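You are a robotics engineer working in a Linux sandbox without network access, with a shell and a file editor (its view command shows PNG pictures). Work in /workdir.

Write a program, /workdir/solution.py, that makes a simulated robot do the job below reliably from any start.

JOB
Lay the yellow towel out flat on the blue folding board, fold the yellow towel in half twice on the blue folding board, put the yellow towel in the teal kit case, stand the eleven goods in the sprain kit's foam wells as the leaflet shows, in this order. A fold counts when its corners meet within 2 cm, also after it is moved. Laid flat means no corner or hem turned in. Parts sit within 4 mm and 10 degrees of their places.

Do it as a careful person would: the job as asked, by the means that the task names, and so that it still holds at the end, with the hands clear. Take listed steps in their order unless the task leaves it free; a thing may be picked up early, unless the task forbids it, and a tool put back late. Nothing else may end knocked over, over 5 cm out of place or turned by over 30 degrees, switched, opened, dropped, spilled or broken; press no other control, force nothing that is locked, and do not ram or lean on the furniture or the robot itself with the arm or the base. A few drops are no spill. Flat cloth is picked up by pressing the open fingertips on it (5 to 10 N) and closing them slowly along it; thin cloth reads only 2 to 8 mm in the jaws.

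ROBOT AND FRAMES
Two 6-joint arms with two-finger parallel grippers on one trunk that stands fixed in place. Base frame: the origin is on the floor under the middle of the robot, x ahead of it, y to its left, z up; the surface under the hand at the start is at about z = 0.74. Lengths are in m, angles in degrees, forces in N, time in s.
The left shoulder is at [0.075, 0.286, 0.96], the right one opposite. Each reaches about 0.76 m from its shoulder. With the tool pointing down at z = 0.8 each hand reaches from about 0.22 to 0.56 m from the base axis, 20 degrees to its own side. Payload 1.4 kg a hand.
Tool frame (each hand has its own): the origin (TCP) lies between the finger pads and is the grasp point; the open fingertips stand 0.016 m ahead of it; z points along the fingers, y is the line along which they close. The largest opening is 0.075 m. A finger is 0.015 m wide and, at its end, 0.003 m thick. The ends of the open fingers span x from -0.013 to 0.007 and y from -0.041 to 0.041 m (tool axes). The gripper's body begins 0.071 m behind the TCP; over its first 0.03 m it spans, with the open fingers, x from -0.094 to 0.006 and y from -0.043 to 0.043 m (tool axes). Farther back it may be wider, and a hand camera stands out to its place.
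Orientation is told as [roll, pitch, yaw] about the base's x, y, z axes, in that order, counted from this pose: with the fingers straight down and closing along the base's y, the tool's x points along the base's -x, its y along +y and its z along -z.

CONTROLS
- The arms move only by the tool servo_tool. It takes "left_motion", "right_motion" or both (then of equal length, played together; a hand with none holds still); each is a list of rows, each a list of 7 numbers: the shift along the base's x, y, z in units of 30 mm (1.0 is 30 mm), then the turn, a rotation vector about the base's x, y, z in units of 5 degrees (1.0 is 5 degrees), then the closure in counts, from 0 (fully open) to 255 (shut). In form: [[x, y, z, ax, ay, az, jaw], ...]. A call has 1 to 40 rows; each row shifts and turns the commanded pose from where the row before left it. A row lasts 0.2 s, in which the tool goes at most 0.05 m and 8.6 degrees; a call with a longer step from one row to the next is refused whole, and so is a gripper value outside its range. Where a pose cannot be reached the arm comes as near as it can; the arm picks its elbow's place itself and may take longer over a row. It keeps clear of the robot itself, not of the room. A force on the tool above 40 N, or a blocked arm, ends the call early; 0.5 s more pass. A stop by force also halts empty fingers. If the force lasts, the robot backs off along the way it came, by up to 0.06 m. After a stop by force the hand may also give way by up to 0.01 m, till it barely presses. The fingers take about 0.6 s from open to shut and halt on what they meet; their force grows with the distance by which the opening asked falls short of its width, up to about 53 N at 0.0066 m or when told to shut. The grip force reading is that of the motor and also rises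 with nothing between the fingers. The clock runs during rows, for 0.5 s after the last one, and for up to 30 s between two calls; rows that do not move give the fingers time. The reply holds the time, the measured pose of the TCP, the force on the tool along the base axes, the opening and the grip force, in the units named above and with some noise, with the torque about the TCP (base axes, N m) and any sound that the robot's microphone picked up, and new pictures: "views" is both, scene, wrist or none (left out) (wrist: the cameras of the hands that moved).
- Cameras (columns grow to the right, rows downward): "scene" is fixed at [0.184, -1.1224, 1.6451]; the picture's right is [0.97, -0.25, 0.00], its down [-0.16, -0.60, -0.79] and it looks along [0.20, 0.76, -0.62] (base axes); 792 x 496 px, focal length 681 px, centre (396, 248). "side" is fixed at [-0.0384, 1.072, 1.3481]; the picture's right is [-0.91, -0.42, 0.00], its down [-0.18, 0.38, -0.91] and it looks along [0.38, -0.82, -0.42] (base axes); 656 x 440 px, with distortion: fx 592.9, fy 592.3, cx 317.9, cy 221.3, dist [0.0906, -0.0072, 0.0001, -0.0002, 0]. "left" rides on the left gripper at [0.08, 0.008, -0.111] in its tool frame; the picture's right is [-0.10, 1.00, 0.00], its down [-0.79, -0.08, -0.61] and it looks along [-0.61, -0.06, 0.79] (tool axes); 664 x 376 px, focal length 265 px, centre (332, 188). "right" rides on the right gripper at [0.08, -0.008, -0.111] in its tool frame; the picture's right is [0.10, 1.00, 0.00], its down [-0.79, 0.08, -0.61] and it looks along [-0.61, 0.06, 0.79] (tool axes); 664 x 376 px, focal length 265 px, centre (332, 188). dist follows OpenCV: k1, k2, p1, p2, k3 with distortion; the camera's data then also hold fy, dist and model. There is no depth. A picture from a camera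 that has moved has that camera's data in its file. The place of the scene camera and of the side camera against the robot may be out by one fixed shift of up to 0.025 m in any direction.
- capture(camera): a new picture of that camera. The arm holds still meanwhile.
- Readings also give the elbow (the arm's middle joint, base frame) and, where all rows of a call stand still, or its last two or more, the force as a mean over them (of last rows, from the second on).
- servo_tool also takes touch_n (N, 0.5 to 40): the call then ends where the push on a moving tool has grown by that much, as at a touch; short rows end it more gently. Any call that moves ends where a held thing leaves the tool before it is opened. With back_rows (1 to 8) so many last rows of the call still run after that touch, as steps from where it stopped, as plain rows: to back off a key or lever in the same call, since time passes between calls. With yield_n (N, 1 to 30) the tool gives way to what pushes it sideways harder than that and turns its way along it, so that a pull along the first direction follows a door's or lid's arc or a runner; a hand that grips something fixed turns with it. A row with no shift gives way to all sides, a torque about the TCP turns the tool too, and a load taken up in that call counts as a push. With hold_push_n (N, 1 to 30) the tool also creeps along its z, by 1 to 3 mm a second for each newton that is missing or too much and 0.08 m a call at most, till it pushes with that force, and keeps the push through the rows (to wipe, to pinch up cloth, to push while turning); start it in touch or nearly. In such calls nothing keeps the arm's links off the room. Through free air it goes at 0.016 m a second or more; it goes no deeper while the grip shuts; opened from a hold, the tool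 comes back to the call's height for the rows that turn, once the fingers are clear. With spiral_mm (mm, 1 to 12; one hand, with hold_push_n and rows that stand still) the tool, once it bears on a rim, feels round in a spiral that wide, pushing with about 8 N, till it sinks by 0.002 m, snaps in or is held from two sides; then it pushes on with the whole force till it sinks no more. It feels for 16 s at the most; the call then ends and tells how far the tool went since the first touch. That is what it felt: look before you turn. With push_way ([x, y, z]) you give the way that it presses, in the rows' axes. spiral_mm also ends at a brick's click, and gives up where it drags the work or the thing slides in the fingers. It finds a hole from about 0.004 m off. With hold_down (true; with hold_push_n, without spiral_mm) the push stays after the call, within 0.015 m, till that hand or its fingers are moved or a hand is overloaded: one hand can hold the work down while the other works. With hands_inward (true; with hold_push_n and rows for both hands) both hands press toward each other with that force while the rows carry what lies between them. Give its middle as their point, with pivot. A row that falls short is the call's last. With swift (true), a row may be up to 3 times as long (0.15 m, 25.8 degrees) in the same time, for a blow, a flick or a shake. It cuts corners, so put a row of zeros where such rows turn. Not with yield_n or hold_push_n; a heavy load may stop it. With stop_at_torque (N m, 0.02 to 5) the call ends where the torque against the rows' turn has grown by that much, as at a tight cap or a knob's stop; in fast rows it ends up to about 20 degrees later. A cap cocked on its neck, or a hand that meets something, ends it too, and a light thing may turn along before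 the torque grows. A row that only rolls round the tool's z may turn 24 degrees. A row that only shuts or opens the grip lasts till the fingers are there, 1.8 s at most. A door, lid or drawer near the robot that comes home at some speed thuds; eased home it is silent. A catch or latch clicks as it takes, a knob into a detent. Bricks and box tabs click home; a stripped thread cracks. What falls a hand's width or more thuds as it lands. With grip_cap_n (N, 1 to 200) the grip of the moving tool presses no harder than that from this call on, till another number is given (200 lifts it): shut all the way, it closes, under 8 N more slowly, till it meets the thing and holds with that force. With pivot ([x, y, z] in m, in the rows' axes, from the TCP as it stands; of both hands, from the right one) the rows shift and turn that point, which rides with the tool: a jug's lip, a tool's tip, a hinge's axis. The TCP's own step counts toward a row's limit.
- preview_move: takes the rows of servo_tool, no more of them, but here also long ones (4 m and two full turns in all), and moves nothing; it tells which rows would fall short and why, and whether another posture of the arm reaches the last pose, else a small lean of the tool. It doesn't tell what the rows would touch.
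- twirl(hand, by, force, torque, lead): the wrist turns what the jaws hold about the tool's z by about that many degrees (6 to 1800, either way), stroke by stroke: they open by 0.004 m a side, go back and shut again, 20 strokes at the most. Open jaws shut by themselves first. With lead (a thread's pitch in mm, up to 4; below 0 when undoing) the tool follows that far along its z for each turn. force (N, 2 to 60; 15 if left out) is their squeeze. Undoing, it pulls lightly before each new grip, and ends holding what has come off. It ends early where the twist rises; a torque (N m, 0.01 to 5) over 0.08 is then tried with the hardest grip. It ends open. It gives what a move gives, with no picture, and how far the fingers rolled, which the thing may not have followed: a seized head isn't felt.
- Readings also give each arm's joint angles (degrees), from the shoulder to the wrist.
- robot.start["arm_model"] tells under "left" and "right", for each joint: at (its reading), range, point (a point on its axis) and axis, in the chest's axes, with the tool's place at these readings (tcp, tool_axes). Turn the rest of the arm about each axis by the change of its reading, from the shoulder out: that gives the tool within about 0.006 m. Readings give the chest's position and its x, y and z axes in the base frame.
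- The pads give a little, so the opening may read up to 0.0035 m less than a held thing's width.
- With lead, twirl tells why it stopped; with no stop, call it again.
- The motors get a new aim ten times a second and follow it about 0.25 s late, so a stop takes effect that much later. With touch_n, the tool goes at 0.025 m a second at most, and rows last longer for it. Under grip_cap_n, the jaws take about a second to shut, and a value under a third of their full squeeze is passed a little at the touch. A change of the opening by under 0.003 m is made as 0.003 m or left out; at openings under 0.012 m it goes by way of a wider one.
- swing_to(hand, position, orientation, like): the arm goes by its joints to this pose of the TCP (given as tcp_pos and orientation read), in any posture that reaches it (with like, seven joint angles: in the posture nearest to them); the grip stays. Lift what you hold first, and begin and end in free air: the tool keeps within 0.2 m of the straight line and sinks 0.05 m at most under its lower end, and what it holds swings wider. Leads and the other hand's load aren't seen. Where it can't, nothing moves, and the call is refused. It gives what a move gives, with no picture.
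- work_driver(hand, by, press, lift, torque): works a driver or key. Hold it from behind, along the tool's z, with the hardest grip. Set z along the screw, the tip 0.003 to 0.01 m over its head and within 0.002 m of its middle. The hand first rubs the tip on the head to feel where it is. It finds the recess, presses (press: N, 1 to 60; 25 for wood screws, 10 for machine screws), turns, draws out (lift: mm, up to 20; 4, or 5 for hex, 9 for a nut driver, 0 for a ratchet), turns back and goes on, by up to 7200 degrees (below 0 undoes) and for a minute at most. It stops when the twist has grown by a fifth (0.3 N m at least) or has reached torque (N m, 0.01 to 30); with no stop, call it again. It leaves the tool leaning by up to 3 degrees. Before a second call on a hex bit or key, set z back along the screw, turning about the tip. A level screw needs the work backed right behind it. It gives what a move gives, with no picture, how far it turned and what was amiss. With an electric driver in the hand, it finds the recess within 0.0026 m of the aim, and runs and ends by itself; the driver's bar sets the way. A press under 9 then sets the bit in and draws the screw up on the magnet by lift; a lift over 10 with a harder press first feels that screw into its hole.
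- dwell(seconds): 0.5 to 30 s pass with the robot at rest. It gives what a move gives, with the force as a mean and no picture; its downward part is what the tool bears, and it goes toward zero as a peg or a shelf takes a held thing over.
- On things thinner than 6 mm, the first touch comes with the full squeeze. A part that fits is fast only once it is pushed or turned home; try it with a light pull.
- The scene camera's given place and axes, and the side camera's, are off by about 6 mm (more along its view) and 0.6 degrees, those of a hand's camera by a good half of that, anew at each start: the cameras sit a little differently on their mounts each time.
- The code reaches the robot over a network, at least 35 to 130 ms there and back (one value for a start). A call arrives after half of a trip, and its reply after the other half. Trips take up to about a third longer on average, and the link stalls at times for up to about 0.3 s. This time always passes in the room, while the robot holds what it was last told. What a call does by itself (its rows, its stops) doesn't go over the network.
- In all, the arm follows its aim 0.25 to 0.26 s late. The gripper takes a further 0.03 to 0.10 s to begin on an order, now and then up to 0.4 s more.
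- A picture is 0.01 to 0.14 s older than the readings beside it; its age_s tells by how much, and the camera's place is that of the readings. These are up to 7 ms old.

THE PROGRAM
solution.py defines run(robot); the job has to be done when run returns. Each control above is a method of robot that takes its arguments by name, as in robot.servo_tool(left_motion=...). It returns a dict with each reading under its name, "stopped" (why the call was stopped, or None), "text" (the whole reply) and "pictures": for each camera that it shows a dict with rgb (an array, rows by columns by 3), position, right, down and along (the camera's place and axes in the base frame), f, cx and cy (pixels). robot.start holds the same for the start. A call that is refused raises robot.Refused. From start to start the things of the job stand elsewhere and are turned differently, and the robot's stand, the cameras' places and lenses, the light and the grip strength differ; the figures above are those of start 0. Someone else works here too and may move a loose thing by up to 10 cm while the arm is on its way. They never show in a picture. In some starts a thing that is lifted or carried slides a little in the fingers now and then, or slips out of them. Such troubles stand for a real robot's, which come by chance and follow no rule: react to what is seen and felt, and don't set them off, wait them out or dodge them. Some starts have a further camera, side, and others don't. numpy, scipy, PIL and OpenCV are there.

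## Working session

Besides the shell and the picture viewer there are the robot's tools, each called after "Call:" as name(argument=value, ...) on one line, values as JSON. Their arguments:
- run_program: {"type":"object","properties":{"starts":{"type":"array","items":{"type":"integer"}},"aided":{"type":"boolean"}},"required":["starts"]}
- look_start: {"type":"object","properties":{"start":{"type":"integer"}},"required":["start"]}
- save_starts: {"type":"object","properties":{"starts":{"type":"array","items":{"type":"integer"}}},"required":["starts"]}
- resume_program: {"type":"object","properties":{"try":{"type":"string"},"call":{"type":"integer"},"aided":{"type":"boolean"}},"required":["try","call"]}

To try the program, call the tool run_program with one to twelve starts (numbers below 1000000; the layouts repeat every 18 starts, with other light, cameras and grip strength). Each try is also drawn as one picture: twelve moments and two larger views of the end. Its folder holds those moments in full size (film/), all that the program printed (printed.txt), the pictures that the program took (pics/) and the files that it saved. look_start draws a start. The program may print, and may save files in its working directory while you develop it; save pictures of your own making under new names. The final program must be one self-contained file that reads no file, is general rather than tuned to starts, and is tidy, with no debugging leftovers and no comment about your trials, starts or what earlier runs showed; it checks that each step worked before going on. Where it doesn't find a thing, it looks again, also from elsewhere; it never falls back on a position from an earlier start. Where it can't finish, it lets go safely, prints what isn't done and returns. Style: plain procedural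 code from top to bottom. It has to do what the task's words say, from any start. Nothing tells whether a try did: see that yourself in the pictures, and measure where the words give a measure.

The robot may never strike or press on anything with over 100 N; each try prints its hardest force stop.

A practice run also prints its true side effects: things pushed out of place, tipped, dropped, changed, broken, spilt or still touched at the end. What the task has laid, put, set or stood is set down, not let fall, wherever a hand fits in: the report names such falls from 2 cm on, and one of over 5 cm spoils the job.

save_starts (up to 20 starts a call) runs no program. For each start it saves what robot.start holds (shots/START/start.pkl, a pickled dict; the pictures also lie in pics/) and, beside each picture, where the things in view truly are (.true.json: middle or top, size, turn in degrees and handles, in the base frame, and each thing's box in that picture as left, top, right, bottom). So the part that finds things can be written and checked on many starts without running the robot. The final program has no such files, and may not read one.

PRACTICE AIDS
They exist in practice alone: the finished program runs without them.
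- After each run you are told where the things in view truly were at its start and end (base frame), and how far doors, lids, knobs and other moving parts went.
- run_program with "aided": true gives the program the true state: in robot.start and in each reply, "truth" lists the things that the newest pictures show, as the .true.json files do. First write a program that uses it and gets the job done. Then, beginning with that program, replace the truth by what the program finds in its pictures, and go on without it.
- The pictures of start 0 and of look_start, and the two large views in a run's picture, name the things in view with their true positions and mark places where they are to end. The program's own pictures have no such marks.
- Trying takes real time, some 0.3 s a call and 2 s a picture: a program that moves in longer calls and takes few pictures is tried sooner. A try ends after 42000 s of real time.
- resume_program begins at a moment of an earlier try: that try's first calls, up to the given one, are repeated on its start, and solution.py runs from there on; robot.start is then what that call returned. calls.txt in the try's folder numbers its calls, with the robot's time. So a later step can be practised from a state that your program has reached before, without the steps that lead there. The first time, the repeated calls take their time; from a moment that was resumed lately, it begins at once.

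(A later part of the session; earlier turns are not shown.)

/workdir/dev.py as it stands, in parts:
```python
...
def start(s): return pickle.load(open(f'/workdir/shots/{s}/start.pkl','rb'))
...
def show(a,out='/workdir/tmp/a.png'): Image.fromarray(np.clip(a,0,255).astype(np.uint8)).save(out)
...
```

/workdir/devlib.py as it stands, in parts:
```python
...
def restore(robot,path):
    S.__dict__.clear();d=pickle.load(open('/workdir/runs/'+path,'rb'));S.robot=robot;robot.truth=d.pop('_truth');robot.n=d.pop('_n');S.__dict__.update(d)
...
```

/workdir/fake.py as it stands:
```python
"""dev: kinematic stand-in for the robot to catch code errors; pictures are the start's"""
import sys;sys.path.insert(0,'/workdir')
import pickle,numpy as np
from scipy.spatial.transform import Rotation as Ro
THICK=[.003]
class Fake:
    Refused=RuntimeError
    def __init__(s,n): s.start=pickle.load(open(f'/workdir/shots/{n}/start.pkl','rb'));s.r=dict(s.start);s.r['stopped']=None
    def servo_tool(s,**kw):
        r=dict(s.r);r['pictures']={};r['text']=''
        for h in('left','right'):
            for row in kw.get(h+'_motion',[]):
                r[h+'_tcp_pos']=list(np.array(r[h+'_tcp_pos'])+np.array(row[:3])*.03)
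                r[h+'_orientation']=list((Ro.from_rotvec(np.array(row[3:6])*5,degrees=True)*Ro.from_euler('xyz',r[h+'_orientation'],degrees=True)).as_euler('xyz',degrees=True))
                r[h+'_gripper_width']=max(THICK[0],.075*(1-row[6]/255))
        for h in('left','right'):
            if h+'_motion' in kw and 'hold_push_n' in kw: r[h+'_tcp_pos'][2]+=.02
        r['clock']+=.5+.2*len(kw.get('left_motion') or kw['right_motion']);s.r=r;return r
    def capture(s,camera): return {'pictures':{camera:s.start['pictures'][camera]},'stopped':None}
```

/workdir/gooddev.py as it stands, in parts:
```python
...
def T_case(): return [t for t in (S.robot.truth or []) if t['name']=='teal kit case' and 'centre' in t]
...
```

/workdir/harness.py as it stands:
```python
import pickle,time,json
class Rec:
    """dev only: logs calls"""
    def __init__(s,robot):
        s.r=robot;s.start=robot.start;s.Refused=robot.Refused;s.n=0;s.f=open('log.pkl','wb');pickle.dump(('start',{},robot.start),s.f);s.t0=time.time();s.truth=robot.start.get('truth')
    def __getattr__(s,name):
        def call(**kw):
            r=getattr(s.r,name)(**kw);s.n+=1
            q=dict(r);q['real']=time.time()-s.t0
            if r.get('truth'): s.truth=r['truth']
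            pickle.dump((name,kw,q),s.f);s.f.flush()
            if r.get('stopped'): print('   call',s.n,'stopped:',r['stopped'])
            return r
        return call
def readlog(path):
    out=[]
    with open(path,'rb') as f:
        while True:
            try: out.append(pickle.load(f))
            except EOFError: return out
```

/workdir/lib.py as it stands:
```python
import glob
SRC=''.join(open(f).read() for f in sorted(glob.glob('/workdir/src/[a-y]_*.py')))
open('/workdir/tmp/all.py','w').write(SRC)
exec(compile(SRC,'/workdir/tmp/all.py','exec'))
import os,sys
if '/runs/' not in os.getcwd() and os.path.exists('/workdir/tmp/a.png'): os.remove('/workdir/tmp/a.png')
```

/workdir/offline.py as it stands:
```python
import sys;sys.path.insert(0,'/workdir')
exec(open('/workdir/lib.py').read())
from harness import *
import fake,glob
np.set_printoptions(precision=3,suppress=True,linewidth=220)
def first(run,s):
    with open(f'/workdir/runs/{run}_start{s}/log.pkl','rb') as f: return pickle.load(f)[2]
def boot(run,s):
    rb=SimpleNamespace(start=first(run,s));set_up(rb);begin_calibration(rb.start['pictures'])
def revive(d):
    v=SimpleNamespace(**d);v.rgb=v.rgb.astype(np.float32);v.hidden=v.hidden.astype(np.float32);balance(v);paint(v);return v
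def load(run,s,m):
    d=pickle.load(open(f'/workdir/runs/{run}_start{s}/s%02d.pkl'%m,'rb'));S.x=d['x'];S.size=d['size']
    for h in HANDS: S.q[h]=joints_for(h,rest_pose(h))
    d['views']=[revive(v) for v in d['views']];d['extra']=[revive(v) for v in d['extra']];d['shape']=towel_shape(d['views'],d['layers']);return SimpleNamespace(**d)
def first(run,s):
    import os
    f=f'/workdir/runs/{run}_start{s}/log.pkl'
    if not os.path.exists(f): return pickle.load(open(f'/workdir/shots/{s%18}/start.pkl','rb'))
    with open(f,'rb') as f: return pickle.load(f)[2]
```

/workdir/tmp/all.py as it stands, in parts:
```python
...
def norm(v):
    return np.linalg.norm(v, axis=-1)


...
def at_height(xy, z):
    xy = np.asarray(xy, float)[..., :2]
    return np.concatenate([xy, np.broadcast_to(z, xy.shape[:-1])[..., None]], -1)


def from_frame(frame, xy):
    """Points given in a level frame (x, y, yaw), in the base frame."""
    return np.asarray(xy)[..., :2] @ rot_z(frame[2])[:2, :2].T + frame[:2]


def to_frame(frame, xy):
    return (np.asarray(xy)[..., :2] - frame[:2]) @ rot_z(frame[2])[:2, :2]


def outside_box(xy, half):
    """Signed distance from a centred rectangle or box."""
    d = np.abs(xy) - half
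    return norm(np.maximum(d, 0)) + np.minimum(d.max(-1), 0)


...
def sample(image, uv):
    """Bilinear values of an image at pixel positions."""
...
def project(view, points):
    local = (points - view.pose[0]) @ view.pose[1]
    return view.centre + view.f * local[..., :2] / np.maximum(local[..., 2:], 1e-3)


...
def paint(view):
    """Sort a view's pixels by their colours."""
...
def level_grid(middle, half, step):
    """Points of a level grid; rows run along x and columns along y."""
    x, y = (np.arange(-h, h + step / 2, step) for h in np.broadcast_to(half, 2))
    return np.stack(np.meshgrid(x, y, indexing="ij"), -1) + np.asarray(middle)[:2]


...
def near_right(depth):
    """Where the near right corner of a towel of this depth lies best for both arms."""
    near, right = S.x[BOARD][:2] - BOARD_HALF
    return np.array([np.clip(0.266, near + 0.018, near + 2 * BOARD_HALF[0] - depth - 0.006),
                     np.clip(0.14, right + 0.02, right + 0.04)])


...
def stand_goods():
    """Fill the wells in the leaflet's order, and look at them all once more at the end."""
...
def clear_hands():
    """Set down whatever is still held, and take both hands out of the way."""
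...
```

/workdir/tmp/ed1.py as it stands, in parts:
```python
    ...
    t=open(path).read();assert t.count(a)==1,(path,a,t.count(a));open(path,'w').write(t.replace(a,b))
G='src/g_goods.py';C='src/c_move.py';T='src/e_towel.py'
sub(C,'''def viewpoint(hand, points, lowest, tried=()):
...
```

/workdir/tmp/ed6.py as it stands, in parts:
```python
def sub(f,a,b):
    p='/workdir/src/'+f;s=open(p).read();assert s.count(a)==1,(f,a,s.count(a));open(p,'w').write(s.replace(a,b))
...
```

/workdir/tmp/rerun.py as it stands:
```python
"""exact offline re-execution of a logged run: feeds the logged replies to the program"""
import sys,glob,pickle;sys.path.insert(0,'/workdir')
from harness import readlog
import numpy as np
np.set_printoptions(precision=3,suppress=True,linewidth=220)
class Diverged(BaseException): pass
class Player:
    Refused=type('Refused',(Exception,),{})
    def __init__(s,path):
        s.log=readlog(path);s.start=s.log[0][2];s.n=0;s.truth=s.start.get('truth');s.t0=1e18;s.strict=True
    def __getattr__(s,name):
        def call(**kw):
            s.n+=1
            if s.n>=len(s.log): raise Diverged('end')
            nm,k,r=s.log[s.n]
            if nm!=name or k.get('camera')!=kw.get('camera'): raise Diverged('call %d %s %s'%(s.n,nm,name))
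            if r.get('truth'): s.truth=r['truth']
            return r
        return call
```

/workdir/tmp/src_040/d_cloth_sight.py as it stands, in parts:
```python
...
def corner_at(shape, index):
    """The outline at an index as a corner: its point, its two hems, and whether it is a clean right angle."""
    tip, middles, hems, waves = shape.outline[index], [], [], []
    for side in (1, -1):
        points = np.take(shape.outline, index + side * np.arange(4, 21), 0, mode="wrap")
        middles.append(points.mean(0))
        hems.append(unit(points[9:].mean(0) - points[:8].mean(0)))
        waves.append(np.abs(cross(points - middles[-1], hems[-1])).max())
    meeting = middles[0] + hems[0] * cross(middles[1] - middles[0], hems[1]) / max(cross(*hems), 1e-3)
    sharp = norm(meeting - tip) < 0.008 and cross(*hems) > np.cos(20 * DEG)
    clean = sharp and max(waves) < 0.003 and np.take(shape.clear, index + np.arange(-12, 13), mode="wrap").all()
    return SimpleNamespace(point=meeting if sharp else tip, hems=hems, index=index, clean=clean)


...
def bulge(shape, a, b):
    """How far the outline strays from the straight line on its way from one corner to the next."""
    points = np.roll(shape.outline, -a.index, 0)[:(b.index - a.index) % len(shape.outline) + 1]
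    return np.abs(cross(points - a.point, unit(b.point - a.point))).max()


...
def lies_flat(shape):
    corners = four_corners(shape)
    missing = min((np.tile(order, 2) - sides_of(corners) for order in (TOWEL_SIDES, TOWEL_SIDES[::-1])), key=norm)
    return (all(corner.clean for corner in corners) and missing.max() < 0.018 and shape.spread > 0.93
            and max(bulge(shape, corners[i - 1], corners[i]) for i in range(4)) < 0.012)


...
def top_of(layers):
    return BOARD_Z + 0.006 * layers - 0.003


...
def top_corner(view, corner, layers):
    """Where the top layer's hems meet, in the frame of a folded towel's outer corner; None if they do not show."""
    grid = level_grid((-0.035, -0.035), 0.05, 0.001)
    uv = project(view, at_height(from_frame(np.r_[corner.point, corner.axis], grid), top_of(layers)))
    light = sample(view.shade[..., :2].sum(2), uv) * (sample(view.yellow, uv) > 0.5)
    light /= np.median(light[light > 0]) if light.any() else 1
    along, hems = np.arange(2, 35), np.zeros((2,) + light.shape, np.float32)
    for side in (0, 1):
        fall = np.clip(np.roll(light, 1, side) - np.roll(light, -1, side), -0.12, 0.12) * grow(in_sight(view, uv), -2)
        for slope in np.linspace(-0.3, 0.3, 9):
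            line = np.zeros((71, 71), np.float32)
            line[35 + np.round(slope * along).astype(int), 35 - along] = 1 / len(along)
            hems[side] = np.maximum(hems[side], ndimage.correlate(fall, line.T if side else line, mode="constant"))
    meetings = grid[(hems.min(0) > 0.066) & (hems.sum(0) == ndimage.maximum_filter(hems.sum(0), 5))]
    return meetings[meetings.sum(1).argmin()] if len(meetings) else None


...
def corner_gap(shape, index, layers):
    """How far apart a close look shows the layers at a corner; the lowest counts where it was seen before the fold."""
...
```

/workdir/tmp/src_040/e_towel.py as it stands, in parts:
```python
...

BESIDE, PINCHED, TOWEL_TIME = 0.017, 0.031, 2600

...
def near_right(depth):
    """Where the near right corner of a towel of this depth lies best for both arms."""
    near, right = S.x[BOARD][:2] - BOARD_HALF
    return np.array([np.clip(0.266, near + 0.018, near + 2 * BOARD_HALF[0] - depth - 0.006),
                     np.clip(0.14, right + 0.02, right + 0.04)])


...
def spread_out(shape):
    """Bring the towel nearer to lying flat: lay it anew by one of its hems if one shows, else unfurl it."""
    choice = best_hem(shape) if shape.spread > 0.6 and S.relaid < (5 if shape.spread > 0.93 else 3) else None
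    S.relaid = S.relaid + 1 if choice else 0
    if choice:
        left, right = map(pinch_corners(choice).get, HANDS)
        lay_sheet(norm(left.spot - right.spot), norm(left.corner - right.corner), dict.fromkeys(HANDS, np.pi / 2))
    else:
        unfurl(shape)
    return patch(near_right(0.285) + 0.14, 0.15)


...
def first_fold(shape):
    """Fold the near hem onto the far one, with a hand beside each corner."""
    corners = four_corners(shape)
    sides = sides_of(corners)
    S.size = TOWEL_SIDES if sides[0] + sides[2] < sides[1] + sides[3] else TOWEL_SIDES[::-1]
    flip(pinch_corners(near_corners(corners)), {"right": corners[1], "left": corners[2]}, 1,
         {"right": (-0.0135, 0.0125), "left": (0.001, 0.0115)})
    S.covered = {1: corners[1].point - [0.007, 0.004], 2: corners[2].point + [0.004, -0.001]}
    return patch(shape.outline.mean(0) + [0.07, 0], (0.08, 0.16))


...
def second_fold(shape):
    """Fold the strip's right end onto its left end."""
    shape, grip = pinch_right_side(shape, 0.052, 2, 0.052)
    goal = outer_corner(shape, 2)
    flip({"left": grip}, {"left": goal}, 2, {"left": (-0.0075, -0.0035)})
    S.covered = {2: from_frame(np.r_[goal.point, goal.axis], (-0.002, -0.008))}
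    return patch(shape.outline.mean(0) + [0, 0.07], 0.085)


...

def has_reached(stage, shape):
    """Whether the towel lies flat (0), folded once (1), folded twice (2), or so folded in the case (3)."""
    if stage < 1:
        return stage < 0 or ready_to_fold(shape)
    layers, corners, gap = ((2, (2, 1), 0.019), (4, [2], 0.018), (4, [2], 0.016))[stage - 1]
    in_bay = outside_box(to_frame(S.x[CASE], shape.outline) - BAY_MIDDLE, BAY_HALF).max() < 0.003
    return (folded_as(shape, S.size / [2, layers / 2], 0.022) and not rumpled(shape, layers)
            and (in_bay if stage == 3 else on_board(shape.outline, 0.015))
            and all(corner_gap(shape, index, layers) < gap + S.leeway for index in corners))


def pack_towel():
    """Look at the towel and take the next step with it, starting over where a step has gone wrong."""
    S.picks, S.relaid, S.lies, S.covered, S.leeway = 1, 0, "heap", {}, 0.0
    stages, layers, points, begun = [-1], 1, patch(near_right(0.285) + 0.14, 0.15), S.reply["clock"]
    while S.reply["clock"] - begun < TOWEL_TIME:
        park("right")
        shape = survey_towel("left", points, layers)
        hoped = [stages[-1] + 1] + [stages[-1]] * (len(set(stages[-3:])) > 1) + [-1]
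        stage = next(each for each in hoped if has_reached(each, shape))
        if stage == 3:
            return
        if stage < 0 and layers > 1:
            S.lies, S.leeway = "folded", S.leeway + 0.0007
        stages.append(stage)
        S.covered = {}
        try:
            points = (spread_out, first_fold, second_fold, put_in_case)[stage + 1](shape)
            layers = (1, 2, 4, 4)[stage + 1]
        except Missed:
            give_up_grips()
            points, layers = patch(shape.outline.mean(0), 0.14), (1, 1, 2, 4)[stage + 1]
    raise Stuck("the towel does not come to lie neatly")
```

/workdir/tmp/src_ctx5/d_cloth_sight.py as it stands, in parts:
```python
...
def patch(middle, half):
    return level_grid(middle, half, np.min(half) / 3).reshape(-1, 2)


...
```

```bash
cd /workdir; cat > tmp/u7.py <<'E'
import sys;sys.path.insert(0,'/workdir')
from offline import *
R=pickle.load(open('/workdir/tmp/u3.pkl','rb'));f=lambda a:' '.join('%4d'%round(x*1000) for x in np.ravel(a));A=[]
for r in R:
    if r['s']<=66 or r['miss'].max()>40: continue
    x=pickle.load(open(f"/workdir/runs/{r['run']}_start{r['s']}/s%02d.pkl"%r['k'],'rb'))['x'];S.x=x;b=x[BOARD];p=r['pts'];L=to_frame(b,p)
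    depth=TOWEL_SIDES[int(r['ts'][0]+r['ts'][2]>r['ts'][1]+r['ts'][3])];want=near_right(depth)+np.array([[0,0],[depth,0],[depth,TOWEL_SIDES.sum()-depth],[0,TOWEL_SIDES.sum()-depth]])
    A.append(p-want)
    print('%3d %2d %s'%(r['s'],r['k'],'Y' if r['ready'] else '-'),'board',f(b[:2]-BOARD_HALF),'d%d'%(depth*1000),'margins near',f(L[[0,3],0]+BOARD_HALF[0]),'far',f(BOARD_HALF[0]-L[[1,2],0]),'right',f(L[[0,1],1]+BOARD_HALF[1]),'left',f(BOARD_HALF[1]-L[[3,2],1]),'| err',f(p-want),'c%.1f %.1f'%r['cost'])
print(f(np.median(A,0)));print(f(np.std(A,0)))
E
python3 tmp/u7.py
```

```text
 67  7 Y board  266   43 d298 margins near   24   19 far   56   62 right   42   52 left   94   88 | err    6    2    4   12   -1   10    1    4 c0.0 0.3
 67 15 Y board  267   42 d278 margins near   28   56 far   76   46 right   53   34 left   68   91 | err   10   13    5   -6   34  -12   38   11 c0.0 0.2
 68  7 - board  265   91 d298 margins near   42   36 far   46   47 right   19   38 left  122  135 | err   25  -22   16   -1   13  -36   18  -24 c0.0 0.4
 68  8 Y board  265   91 d298 margins near   22   30 far   62   50 right   54   49 left   85   91 | err    5   13    0   10   10    9   12   13 c0.0 0.4
 69  5 Y board  165   91 d278 margins near   92   92 far   11    3 right   49   51 left   70   73 | err    0    8   -4   12    2    7   -1    8 c0.0 0.2
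 69 10 - board  166   91 d298 margins near  136   65 far   -1   14 right   34   52 left  113   92 | err   65   -7    8   13   -8    7   -8  -15 c0.1 0.3
 69 11 - board  166   91 d298 margins near  137   65 far   -6   17 right   26   50 left  112   91 | err   66  -14   13   11  -11    8   -9  -14 c0.0 0.3
 69 12 - board  165   91 d298 margins near  122   79 far  -32    3 right    2   55 left  135   95 | err   50  -39   39   16    2    5    6  -37 c0.0 0.4
 69 13 Y board  165   91 d298 margins near   80   77 far    3    1 right   50   51 left   90   90 | err    8   10    3   12    5    9    4    8 c0.0 0.3
 69 18 - board  166   91 d278 margins near  126   94 far   -8   15 right    7   33 left  113   95 | err   35  -33   14   -6  -10  -15    1  -35 c0.0 0.2
 69 19 Y board  165   91 d278 margins near  108   98 far   -3    6 right   32   50 left   83   73 | err   17   -8   10   11    0    7    4   -5 c0.0 0.3
 70  5 - board  216   41 d278 margins near   44   60 far   64   44 right   63   47 left   54   84 | err   -6   23  -16    7    5   -6    9   24 c0.0 0.1
 70  6 Y board  216   41 d278 margins near   51   52 far   48   51 right   44   49 left   73   73 | err    0    4    1    9   -2    5    2    6 c0.0 0.2
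 71  8 Y board  217  142 d298 margins near   62   72 far   20   12 right   71   56 left   70   88 | err   13   51    9   36   17   30   23   49 c0.2 0.7
 72  6 Y board  264  -11 d278 margins near   25   30 far   73   72 right   54   51 left   64   72 | err    7   14    8   11    9    7   12   14 c0.0 0.1
 73  5 Y board  215   41 d298 margins near   61   61 far   17   22 right   50   53 left   85   90 | err   11   10   11   13    6    8   10   13 c0.0 0.2
 74  4 Y board  263  142 d278 margins near   39   54 far   73   52 right   22    2 left   98  126 | err   23    1    9  -17   28  -26   35    0 c0.1 0.3
 74 15 Y board  264  142 d298 margins near   38   27 far   49   49 right   17   26 left  123  117 | err   21   -4   12    7   10    3    8   -5 c0.1 0.5
 75  4 - board  166  142 d298 margins near  107   80 far  -10    3 right   -6   10 left  147  138 | err   35  -26   16   -9    3  -19    7  -29 c0.0 0.3
 75  5 - board  166  142 d298 margins near   94   64 far  -14   19 right   -4   34 left  142  112 | err   22  -24   21   14  -13    7   -9  -24 c0.0 0.4
 75  6 Y board  166  142 d298 margins near   74   73 far    9    6 right   30   36 left  108  109 | err    2   10   -3   17    0   10    0   10 c0.0 0.3
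 76 12 Y board  217   41 d298 margins near   54   50 far   26   28 right   52   57 left   89   86 | err    6   12    4   17    2   13    1    9 c0.0 0.2
112  9 Y board  216   42 d278 margins near   49   79 far   61   30 right   55   31 left   66   94 | err    0   15  -12   -8   18  -15   29   12 c0.0 0.1
112 18 Y board  216   42 d298 margins near   65   58 far   14   21 right   40   53 left   97   89 | err   16   -1   15   14    7   10    7    1 c0.0 0.2
112 24 - board  216   42 d278 margins near   55   85 far   28   27 right   44   51 left   90   95 | err    6    4   21   12   21  -16   35  -12 c0.0 0.2
112 25 Y board  216   42 d298 margins near   33   63 far   47   21 right   86   55 left   55   89 | err  -16   45  -18   16    7   10   13   43 c0.0 0.1
113  7 Y board  215   -9 d298 margins near   62   37 far   23   43 right   22   51 left  115   96 | err   12  -18    5   11  -15    3  -13  -16 c0.0 0.1
113 17 Y board  216   -9 d278 margins near   98   82 far    7   24 right   15   31 left  108  100 | err   48  -25   42   -9   25  -22   31  -29 c0.0 0.1
113 22 - board  216   -9 d298 margins near  125   78 far  -30    7 right    4   49 left  137  100 | err   75  -36   58    9   21   -1   28  -38 c0.0 0.2
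113 41 Y board  216   -9 d298 margins near   58   60 far   18   19 right   45   51 left   89   95 | err    7    5   10   11    9    4   10   10 c0.0 0.1
114 10 Y board  268   92 d298 margins near   27   21 far   50   61 right   39   53 left   97   89 | err    8    0   10   12    0    9    3    2 c0.0 0.4
114 15 Y board  268   92 d278 margins near   57   51 far   51   53 right   24   27 left   93  103 | err   38  -16   28  -13   28  -25   34  -13 c0.0 0.3
115  6 Y board  165  142 d278 margins near  101   95 far    0    3 right   48   57 left   69   69 | err    9   27    7   39    2   31    1   29 c0.1 0.4
115 27 - board  165  143 d278 margins near   99  124 far    6    7 right   22   30 left   88   94 | err    8    1    2   11   -2    5   30   10 c0.0 0.3
115 28 - board  165  143 d278 margins near  100  122 far    5  -19 right   39   20 left   79  112 | err    8   19    3    2   25  -11   28   19 c0.1 0.3
115 29 Y board  165  143 d278 margins near  105   99 far   -5    0 right   22   34 left   96   90 | err   14    2   12   15    5   10    5    2 c0.0 0.4
115 33 - board  165  143 d278 margins near   67  117 far   20    7 right   35   30 left   99  116 | err  -24   14  -12   11   -2  -16   23   -1 c0.0 0.3
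115 34 - board  165  143 d298 margins near   79  132 far    4  -40 right   70   16 left   75  135 | err    8   49    3   -2   45  -14   58   43 c0.1 0.3
115 35 - board  165  143 d298 margins near   76   78 far    6    3 right   31   35 left  106  111 | err    4   10    1   16    2    9    5   12 c0.0 0.3
115 47 - board  165  143 d278 margins near   99  130 far    0    5 right   28   32 left   83   88 | err    8    7    7   13    1   12   36   15 c0.0 0.3
115 48 - board  165  143 d278 margins near   96  126 far    4  -24 right   48   24 left   71  102 | err    5   28    4    6   29   -2   33   27 c0.1 0.3
115 49 - board  165  143 d278 margins near  104   97 far   -2    1 right   27   35 left   93   88 | err   12    6   10   16    4   12    3    5 c0.0 0.4
116  7 - board  166   40 d298 margins near  157   77 far  -32   23 right  -13   64 left  166   90 | err   85  -53   38   25  -17    9    4  -68 c0.0 0.2
116  8 Y board  166   40 d298 margins near   87   63 far   -2   19 right   21   48 left  119   97 | err   15  -20    8    9  -13    2  -10  -21 c0.0 0.1
116 14 Y board  166   40 d298 margins near   72   78 far    8   10 right   47   45 left   92  100 | err    0    7   -1    6   -4    0    5    6 c0.0 0.1
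116 20 Y board  166   41 d278 margins near  104  103 far    2    0 right   31   38 left   87   93 | err   12   -9    5   -2    5  -13   10   -9 c0.0 0.1
116 25 - board  166   41 d298 margins near   77  103 far   10   15 right   37   51 left   90   97 | err    5   -4   -3   12  -10    2   30    9 c0.0 0.1
116 26 Y board  166   41 d298 margins near   73   82 far   11   -1 right   49   48 left   86  101 | err    1    9   -4    9    6   -1    9   12 c0.0 0.1
116 30 - board  166   41 d278 margins near   82  119 far   21   -8 right   45   17 left   75  107 | err  -10    4  -14  -22   14  -28   26    3 c0.0 0.1
116 31 Y board  166   41 d278 margins near   91   94 far    8    4 right   54   57 left   65   71 | err   -1   14   -1   18    2    8    1   14 c0.0 0.1
117 14 Y board  266   92 d298 margins near   22   27 far   63   62 right   47   49 left   92   94 | err    4    7   -2    9   -1    5    9    7 c0.0 0.3
118  4 Y board  266  142 d298 margins near   27   19 far   60   66 right   17   27 left  123  114 | err    9   -3    0    7   -5    5    1   -4 c0.1 0.5
119  4 Y board  167   92 d298 margins near   76   84 far    8    0 right   48   42 left   88   97 | err    3    8   -2    2    7    1   11   11 c0.0 0.2
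120  9 - board  215   41 d278 margins near  128   80 far   -4   18 right    2   23 left  124  100 | err   78  -38   53  -17   30  -21   28  -46 c0.0 0.2
120 10 Y board  215   41 d278 margins near   58   36 far   45   67 right   23   48 left   94   79 | err    8  -17    3    9  -20    0  -16  -16 c0.0 0.1
121  7 - board  266   42 d298 margins near   16   27 far   64   67 right   58   62 left   77   93 | err   -2   18   -4   22   -6    5    9   22 c0.0 0.3
121  8 - board  266   42 d298 margins near   29   51 far   51   81 right   20   51 left  113   96 | err   11  -20   10   11  -20    3   33  -15 c0.0 0.3
121  9 - board  266   42 d298 margins near    2   34 far   77   95 right   79   55 left   57   86 | err  -16   39  -17   15  -34   12   16   42 c0.0 0.2
121 13 Y board  266   42 d298 margins near   44   41 far   37   41 right   52   64 left   85   89 | err   26   12   24   24   20    9   23   14 c0.0 0.4
121 26 Y board  266   42 d298 margins near    9   24 far   71   57 right   64   59 left   72   89 | err  -10   24  -11   18    3    9    6   27 c0.0 0.3
122 13 Y board  265   92 d278 margins near   28   15 far   75   86 right   40   53 left   78   69 | err   11   -1    6   14   -6   10   -3    1 c0.0 0.3
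123  5 Y board  165   91 d278 margins near  105   98 far   -1    9 right   33   53 left   82   75 | err   13   -7    8   14   -4    5    5   -4 c0.0 0.3
123 11 Y board  165   91 d298 margins near   95   78 far   -1    6 right   35   43 left  106  100 | err   23   -5    8    4   -1   -1    4   -8 c0.0 0.3
   8    4    6   11    2    5    9    5
  22   21   15   11   14   13   15   22
```

```bash
cd /workdir; cat > tmp/ed7.py <<'E'
from ed6 import sub
sub('d_cloth_sight.py','''    return SimpleNamespace(point=meeting if sharp else tip, hems=hems, index=index, clean=clean)''',
'''    return SimpleNamespace(point=meeting if sharp else tip, hems=hems, index=index, sharp=sharp, clean=clean)''')
sub('d_cloth_sight.py','''    return (all(corner.clean for corner in corners) and missing.max() < 0.018 and shape.spread > 0.93
            and max(bulge(shape, corners[i - 1], corners[i]) for i in range(4)) < 0.012)''',
'''    flaw = max(missing.max() / 0.018, *(bulge(shape, corners[i - 1], corners[i]) / 0.012 for i in range(4)))
    return shape.spread > 0.93 and all(flaw < 1 if c.clean else c.sharp and flaw < 0.7 for c in corners)''')
sub('d_cloth_sight.py','''    """Where the top layer's hems meet, in the frame of a folded towel's outer corner; None if they do not show."""''',
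'''    """Where the top layer's hems meet, in the frame of a folded towel's outer corner; None if they do not show.

    A single hem that shows well within the outline counts as such a place too.
    """''')
sub('d_cloth_sight.py','''    meetings = grid[(hems.min(0) > 0.066) & (hems.sum(0) == ndimage.maximum_filter(hems.sum(0), 5))]
''','''    within = [outside_box(grid - middle, half) < 0 for middle, half in
              (((-0.053, -0.015), (0.027, 0.015)), ((-0.015, -0.053), (0.015, 0.027)))]
    meetings = grid[(hems.min(0) > 0.066) & (hems.sum(0) == ndimage.maximum_filter(hems.sum(0), 5))
                    | ((hems > 0.085) & within).any(0)]
''')
sub('e_towel.py','0.017, 0.031, 2600','0.017, 0.031, 4500')
sub('e_towel.py','near + 2 * BOARD_HALF[0] - depth - 0.006','near + 2 * BOARD_HALF[0] - depth - 0.011')
sub('e_towel.py','S.relaid < (5 if','S.relaid < (8 if')
sub('e_towel.py','{"right": (-0.0135, 0.0125), "left": (0.001, 0.0115)}','{"right": (-0.0175, 0.014), "left": (0.0015, 0.013)}')
sub('e_towel.py','{"left": (-0.0075, -0.0035)}','{"left": (-0.0055, -0.0055)}')
sub('e_towel.py','(-0.002, -0.008))','(-0.002, -0.009))')
sub('e_towel.py','''            and all(corner_gap(shape, index, layers) < gap + S.leeway for index in corners))''','''            and all(corner_gap(shape, index, layers) < gap + 0.003 * time_spent() for index in corners))''')
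sub('e_towel.py','''def has_reached(stage, shape):''','''def time_spent():
    """What share of the time allowed for the towel has gone by."""
    return (S.reply["clock"] - S.begun) / TOWEL_TIME


def has_reached(stage, shape):''')
sub('e_towel.py','''    S.picks, S.relaid, S.lies, S.covered, S.leeway = 1, 0, "heap", {}, 0.0
    stages, layers, points, begun = [-1], 1, patch(near_right(0.285) + 0.14, 0.15), S.reply["clock"]
    while S.reply["clock"] - begun < TOWEL_TIME:''','''    S.picks, S.relaid, S.lies, S.covered, S.begun = 1, 0, "heap", {}, S.reply["clock"]
    stages, layers, points = [-1], 1, patch(near_right(0.285) + 0.14, 0.15)
    while time_spent() < 1:''')
sub('e_towel.py','''            S.lies, S.leeway = "folded", S.leeway + 0.0007''','''            S.lies = "folded"''')
E
cd tmp; python3 ed7.py; cd ..
cat > tmp/u8.py <<'E'
exec(open('/workdir/gl.py').read())
n=0
for f in sorted(glob.glob('/workdir/runs/0[234]*_start*/h*.pkl')):
    d=SimpleNamespace(**pickle.load(open(f,'rb')));v=SimpleNamespace(**d.view)
    v.rgb=v.rgb.astype(np.float32);v.hidden=v.hidden.astype(np.float32);v.smooth=cv2.GaussianBlur(v.rgb,(0,0),.7)+2
    if hasattr(v,'gain'): v.shade=v.smooth/v.gain
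    else:
        p=project(v,at_height(from_frame(np.r_[d.point,d.axis],level_grid((-.04,-.04),.02,.002)),top_of(d.layers)));c=np.median(sample(v.smooth,p).reshape(-1,3),0)
        v.shade=v.smooth/c*np.array([np.exp(.08),1,np.exp(-.63)])*.7
    paint(v);r=top_corner(v,SimpleNamespace(point=d.point,axis=d.axis),d.layers);n+=1
    if (r is None)!=(d.top is None) or r is not None and norm(r-d.top)>.002: print(f[-22:],d.top,r)
print(n)
E
python3 tmp/u8.py; cp tmp/u3.pkl tmp/u3_old.pkl; python3 tmp/u3.py | grep -v ' cl1111'
```

```text
ns/027_start36/h07.pkl [ 0.003 -0.029] [-0.016 -0.027]
s/040_start114/h05.pkl [-0.001 -0.001] [-0.03  -0.035]
s/040_start114/h06.pkl [-0.005 -0.001] [-0.03  -0.034]
s/040_start116/h08.pkl [ 0.008 -0.05 ] [-0.03  -0.049]
241
NONE 028 65 4 False
 65  9 0.93/0.95 - cl0001 miss194 bul100 out  0 yaw 22 c0.4,inf z  9   3   3   3 in -9  27  32  12 bl  1   0   8   4
 65 10 0.99/1.0  - cl0011 miss118 bul 37 out  4 yaw  1 c0.4,1.6 z 11   7  11   8 in-16 -30 -19 -26 bl  2   0   1   0
 68  7 0.93/0.94 - cl1011 miss 35 bul 21 out-19 yaw  4 c0.0,0.4 z  3   3   3   3 in  1   9   0  -2 bl  2   0   4   1
 69 10 0.95/0.97 - cl0111 miss 36 bul 34 out  1 yaw  4 c0.1,0.3 z  3   6   3   3 in 31   0   5   0 bl  0   1   7   2
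 69 12 0.99/1.0  - cl1011 miss  8 bul  6 out 32 yaw 10 c0.0,0.4 z  3  -3   3   3 in  5  -1   2   0 bl  6   2   6   3
 70  5 0.97/0.98 - cl1011 miss 12 bul  7 out-43 yaw -3 c0.0,0.1 z  4  10   9   3 in  1   0   0   1 bl  2   0   1   3
115 35 0.99/1.0  Y cl1011 miss  7 bul  6 out -2 yaw  1 c0.0,0.3 z  3   3   3   3 in  1  -2   2  -1 bl  3   0   4   1
115 49 1.00/1.0  Y cl1110 miss  4 bul  4 out  2 yaw  1 c0.0,0.4 z  3  13  10   3 in  0   0   0   1 bl  0   1   1   2
116  7 0.93/0.96 - cl0111 miss 35 bul  8 out 31 yaw 17 c0.0,0.2 z -3  -3   3   7 in -2  -3  -1  -4 bl  0   2   3   2
121  7 0.97/0.95 - cl1101 miss 17 bul 10 out-15 yaw  0 c0.0,0.3 z  3  13  25   3 in  5   2  15   2 bl  2   2   2   3
```

```bash
cd /workdir; sed -n 344,348p runs/040_start122/calls.txt; mkdir -p runs/snaps; cp tmp/runs/000_start122/plan346.pkl runs/snaps/; cat > solution.py <<'E'
import sys,os;sys.path.insert(0,'/workdir')
for f in ('lib','devlib','towdev','gooddev'): exec(open('/workdir/%s.py'%f).read())
def run(robot):
    try:
        restore(Rec(robot),'snaps/plan346.pkl');S.robot.truth=robot.start.get('truth') or S.robot.truth
        global find_case
        real=find_case
        def once(hand):
            global find_case
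            find_case=real;S.handled=True
        find_case=once;DEVG.n=30;DEVG.case=np.array(T_case()[0]['centre'][:2]) if T_case() else None
        try: stand_goods()
        except Stuck as e: P('STUCK',e)
        clear_hands();P('\nDONE')
    except Exception: P(traceback.format_exc()[-900:])
E
cd tmp/runs/000_start122; python3 - <<'E'
import sys;sys.path.insert(0,'/workdir')
exec(open('/workdir/tmp/rerun.py').read())
exec(open('/workdir/solution.py').read())
rb=Player('/workdir/runs/040_start122/log.pkl');rb.n=346;rb.start=rb.log[346][2]
try: run(rb)
except Diverged as e: print(e)
print(open('dev.txt').read())
E
```

```text
344 773.3 s capture
345 782.8 s servo_tool
346 782.8 s capture
347 791.1 s servo_tool
348 791.1 s capture
call 352 capture servo_tool

3can* t-122 c13.1 g31 #346 GONE31 vial [477,-292] [1,0,0]0/0 
```

Call:
resume_program(try="040_start122", call=346, aided=true)

```text
start 122: the program ran to its end; ended at 1131 s after 170 calls; force stops 0; side effects: none; picture: runs/041_start122/film.png
truly, at the start (base frame, m): yellow towel middle [0.513, 0.331, 0.762], its own corners [[0.508, 0.418, 0.749], [0.456, 0.305, 0.749], [0.606, 0.186, 0.749], [0.596, 0.384, 0.749]], 47% lying open; blue folding board top [0.455, 0.3, 0.746], turned -90.0 degrees; teal kit case top [0.396, -0.038, 0.744], turned -100.0 degrees; teal kit case middle [0.458, -0.049, 0.752], turned -100.0 degrees; beige crepe bandage middle [0.277, -0.23, 0.765], turned -90.0 degrees; beige crepe bandage middle [0.544, -0.308, 0.765], turned 160.0 degrees; blue spray can middle [0.62, -0.284, 0.785], turned -47.0 degrees; green balm jar middle [0.439, -0.439, 0.76], turned 28.0 degrees; white strapping roll middle [0.468, -0.229, 0.752], turned -80.0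 degrees; white strapping roll middle [0.325, -0.32, 0.752], turned -125.0 degrees; red plaster box middle [0.532, -0.378, 0.767], turned 97.0 degrees; pink saline vial middle [0.553, -0.232, 0.766], turned 160.0 degrees; pink saline vial middle [0.364, -0.221, 0.766], turned -22.0 degrees; pink saline vial middle [0.415, -0.216, 0.766], turned -179.0 degrees; pink saline vial middle [0.476, -0.292, 0.766], turned 101.0 degrees
truly, at the end (base frame, m): yellow towel middle [0.395, -0.044, 0.757], its own corners [[0.473, -0.003, 0.773], [0.468, 0.014, 0.747], [0.472, 0.015, 0.754], [0.476, 0.012, 0.762]], 26% lying open; blue folding board top [0.455, 0.3, 0.746], turned -90.0 degrees; teal kit case top [0.396, -0.038, 0.744], turned -100.0 degrees; teal kit case middle [0.458, -0.049, 0.752], turned -100.0 degrees; beige crepe bandage middle [0.606, 0.005, 0.769], turned -128.0 degrees; beige crepe bandage middle [0.595, -0.046, 0.769], turned 148.0 degrees; blue spray can middle [0.585, -0.098, 0.789], turned -129.0 degrees; green balm jar middle [0.577, -0.151, 0.764], turned 17.0 degrees; white strapping roll middle [0.536, -0.036, 0.756], turned -45.0 degrees; white strapping roll middle [0.545, 0.016, 0.756], turned -134.0 degrees; red plaster box middle [0.53, -0.08, 0.771], turned 80.0 degrees; pink saline vial middle [0.503, -0.147, 0.77], turned 151.0 degrees; pink saline vial middle [0.538, -0.12, 0.77], turned -31.0 degrees; pink saline vial middle [0.532, -0.15, 0.77], turned 172.0 degrees; pink saline vial middle [0.509, -0.117, 0.77], turned 90.0 degrees
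```

```bash
cd /workdir; cat runs/041_start122/dev.txt | cut -c1-330
```

```text
3can* t-122 c13.1 g31 #346 see [-2,0,-1]90/90 w34 |00NOFIT [-1,4,2]90/92 
3can* t-52 c1.3 g34 #359 see [-4,1,-1]90/90 w34 |00 [-1,-2,-2]3/3 
3can t-29 c1.1 g37 #371 see [1,1,0]0/0 w34 |11 [-1,0,0]11/11 |11 [0,1,-1]2/2 in =>  ok  [1,1,0]0/0 t882 r1 
4rol t-32 c1.2 g41 #388 see [0,0,0]0/0 w40 |11 [0,0,0]13/12 |11 [0,0,1]5/2 |11 [0,-1,1]13/9 |10 [0,-1,1]2/2 in =>  ok  [1,0,0]0/0 t934 r3 
5rol t-25 c0.8 g47 #414 see [0,0,0]0/0 w40 |11 [0,-1,0]11/12 |11 [-1,-1,1]1/4 in =>  ok  [1,0,0]0/0 t966 r3 
6box t-22 c0.5 g51 #430 see [0,1,0]0/0 w21 |11 [0,0,-1]11/12 |11 [-1,0,0]2/3 in =>  ok +1 [0,1,0]0/0 t1005 r4 
7via t-22 c0.5 g57 #451 see [1,1,0]0/0 w15 |11 [0,-1,1]16/17 |11 [0,-1,1]3/3 in =>  ok  [0,0,0]0/0 t1037 r5 
8via t-17 c0.3 g61 #467 see [1,0,0]0/0 w15 |11 [1,0,0]15/17 |11 [1,0,0]4/5 in =>  ok  [1,-1,0]0/0 t1068 r6 
9via t-14 c0.2 g65 #483 see [1,0,0]0/0 w15 |11 [0,1,0]15/14 |10 [0,1,1]2/1 in =>  ok  [0,1,0]0/0 t1095 r6 
10via t-17 c0.5 g69 #498 see [1,0,0]0/0 w15 |10 [1,0,-1]16/16 |00 [-2,0,-2]4/2 in =>  ok  [0,1,0]0/0 t1119 r7 
DONE
```

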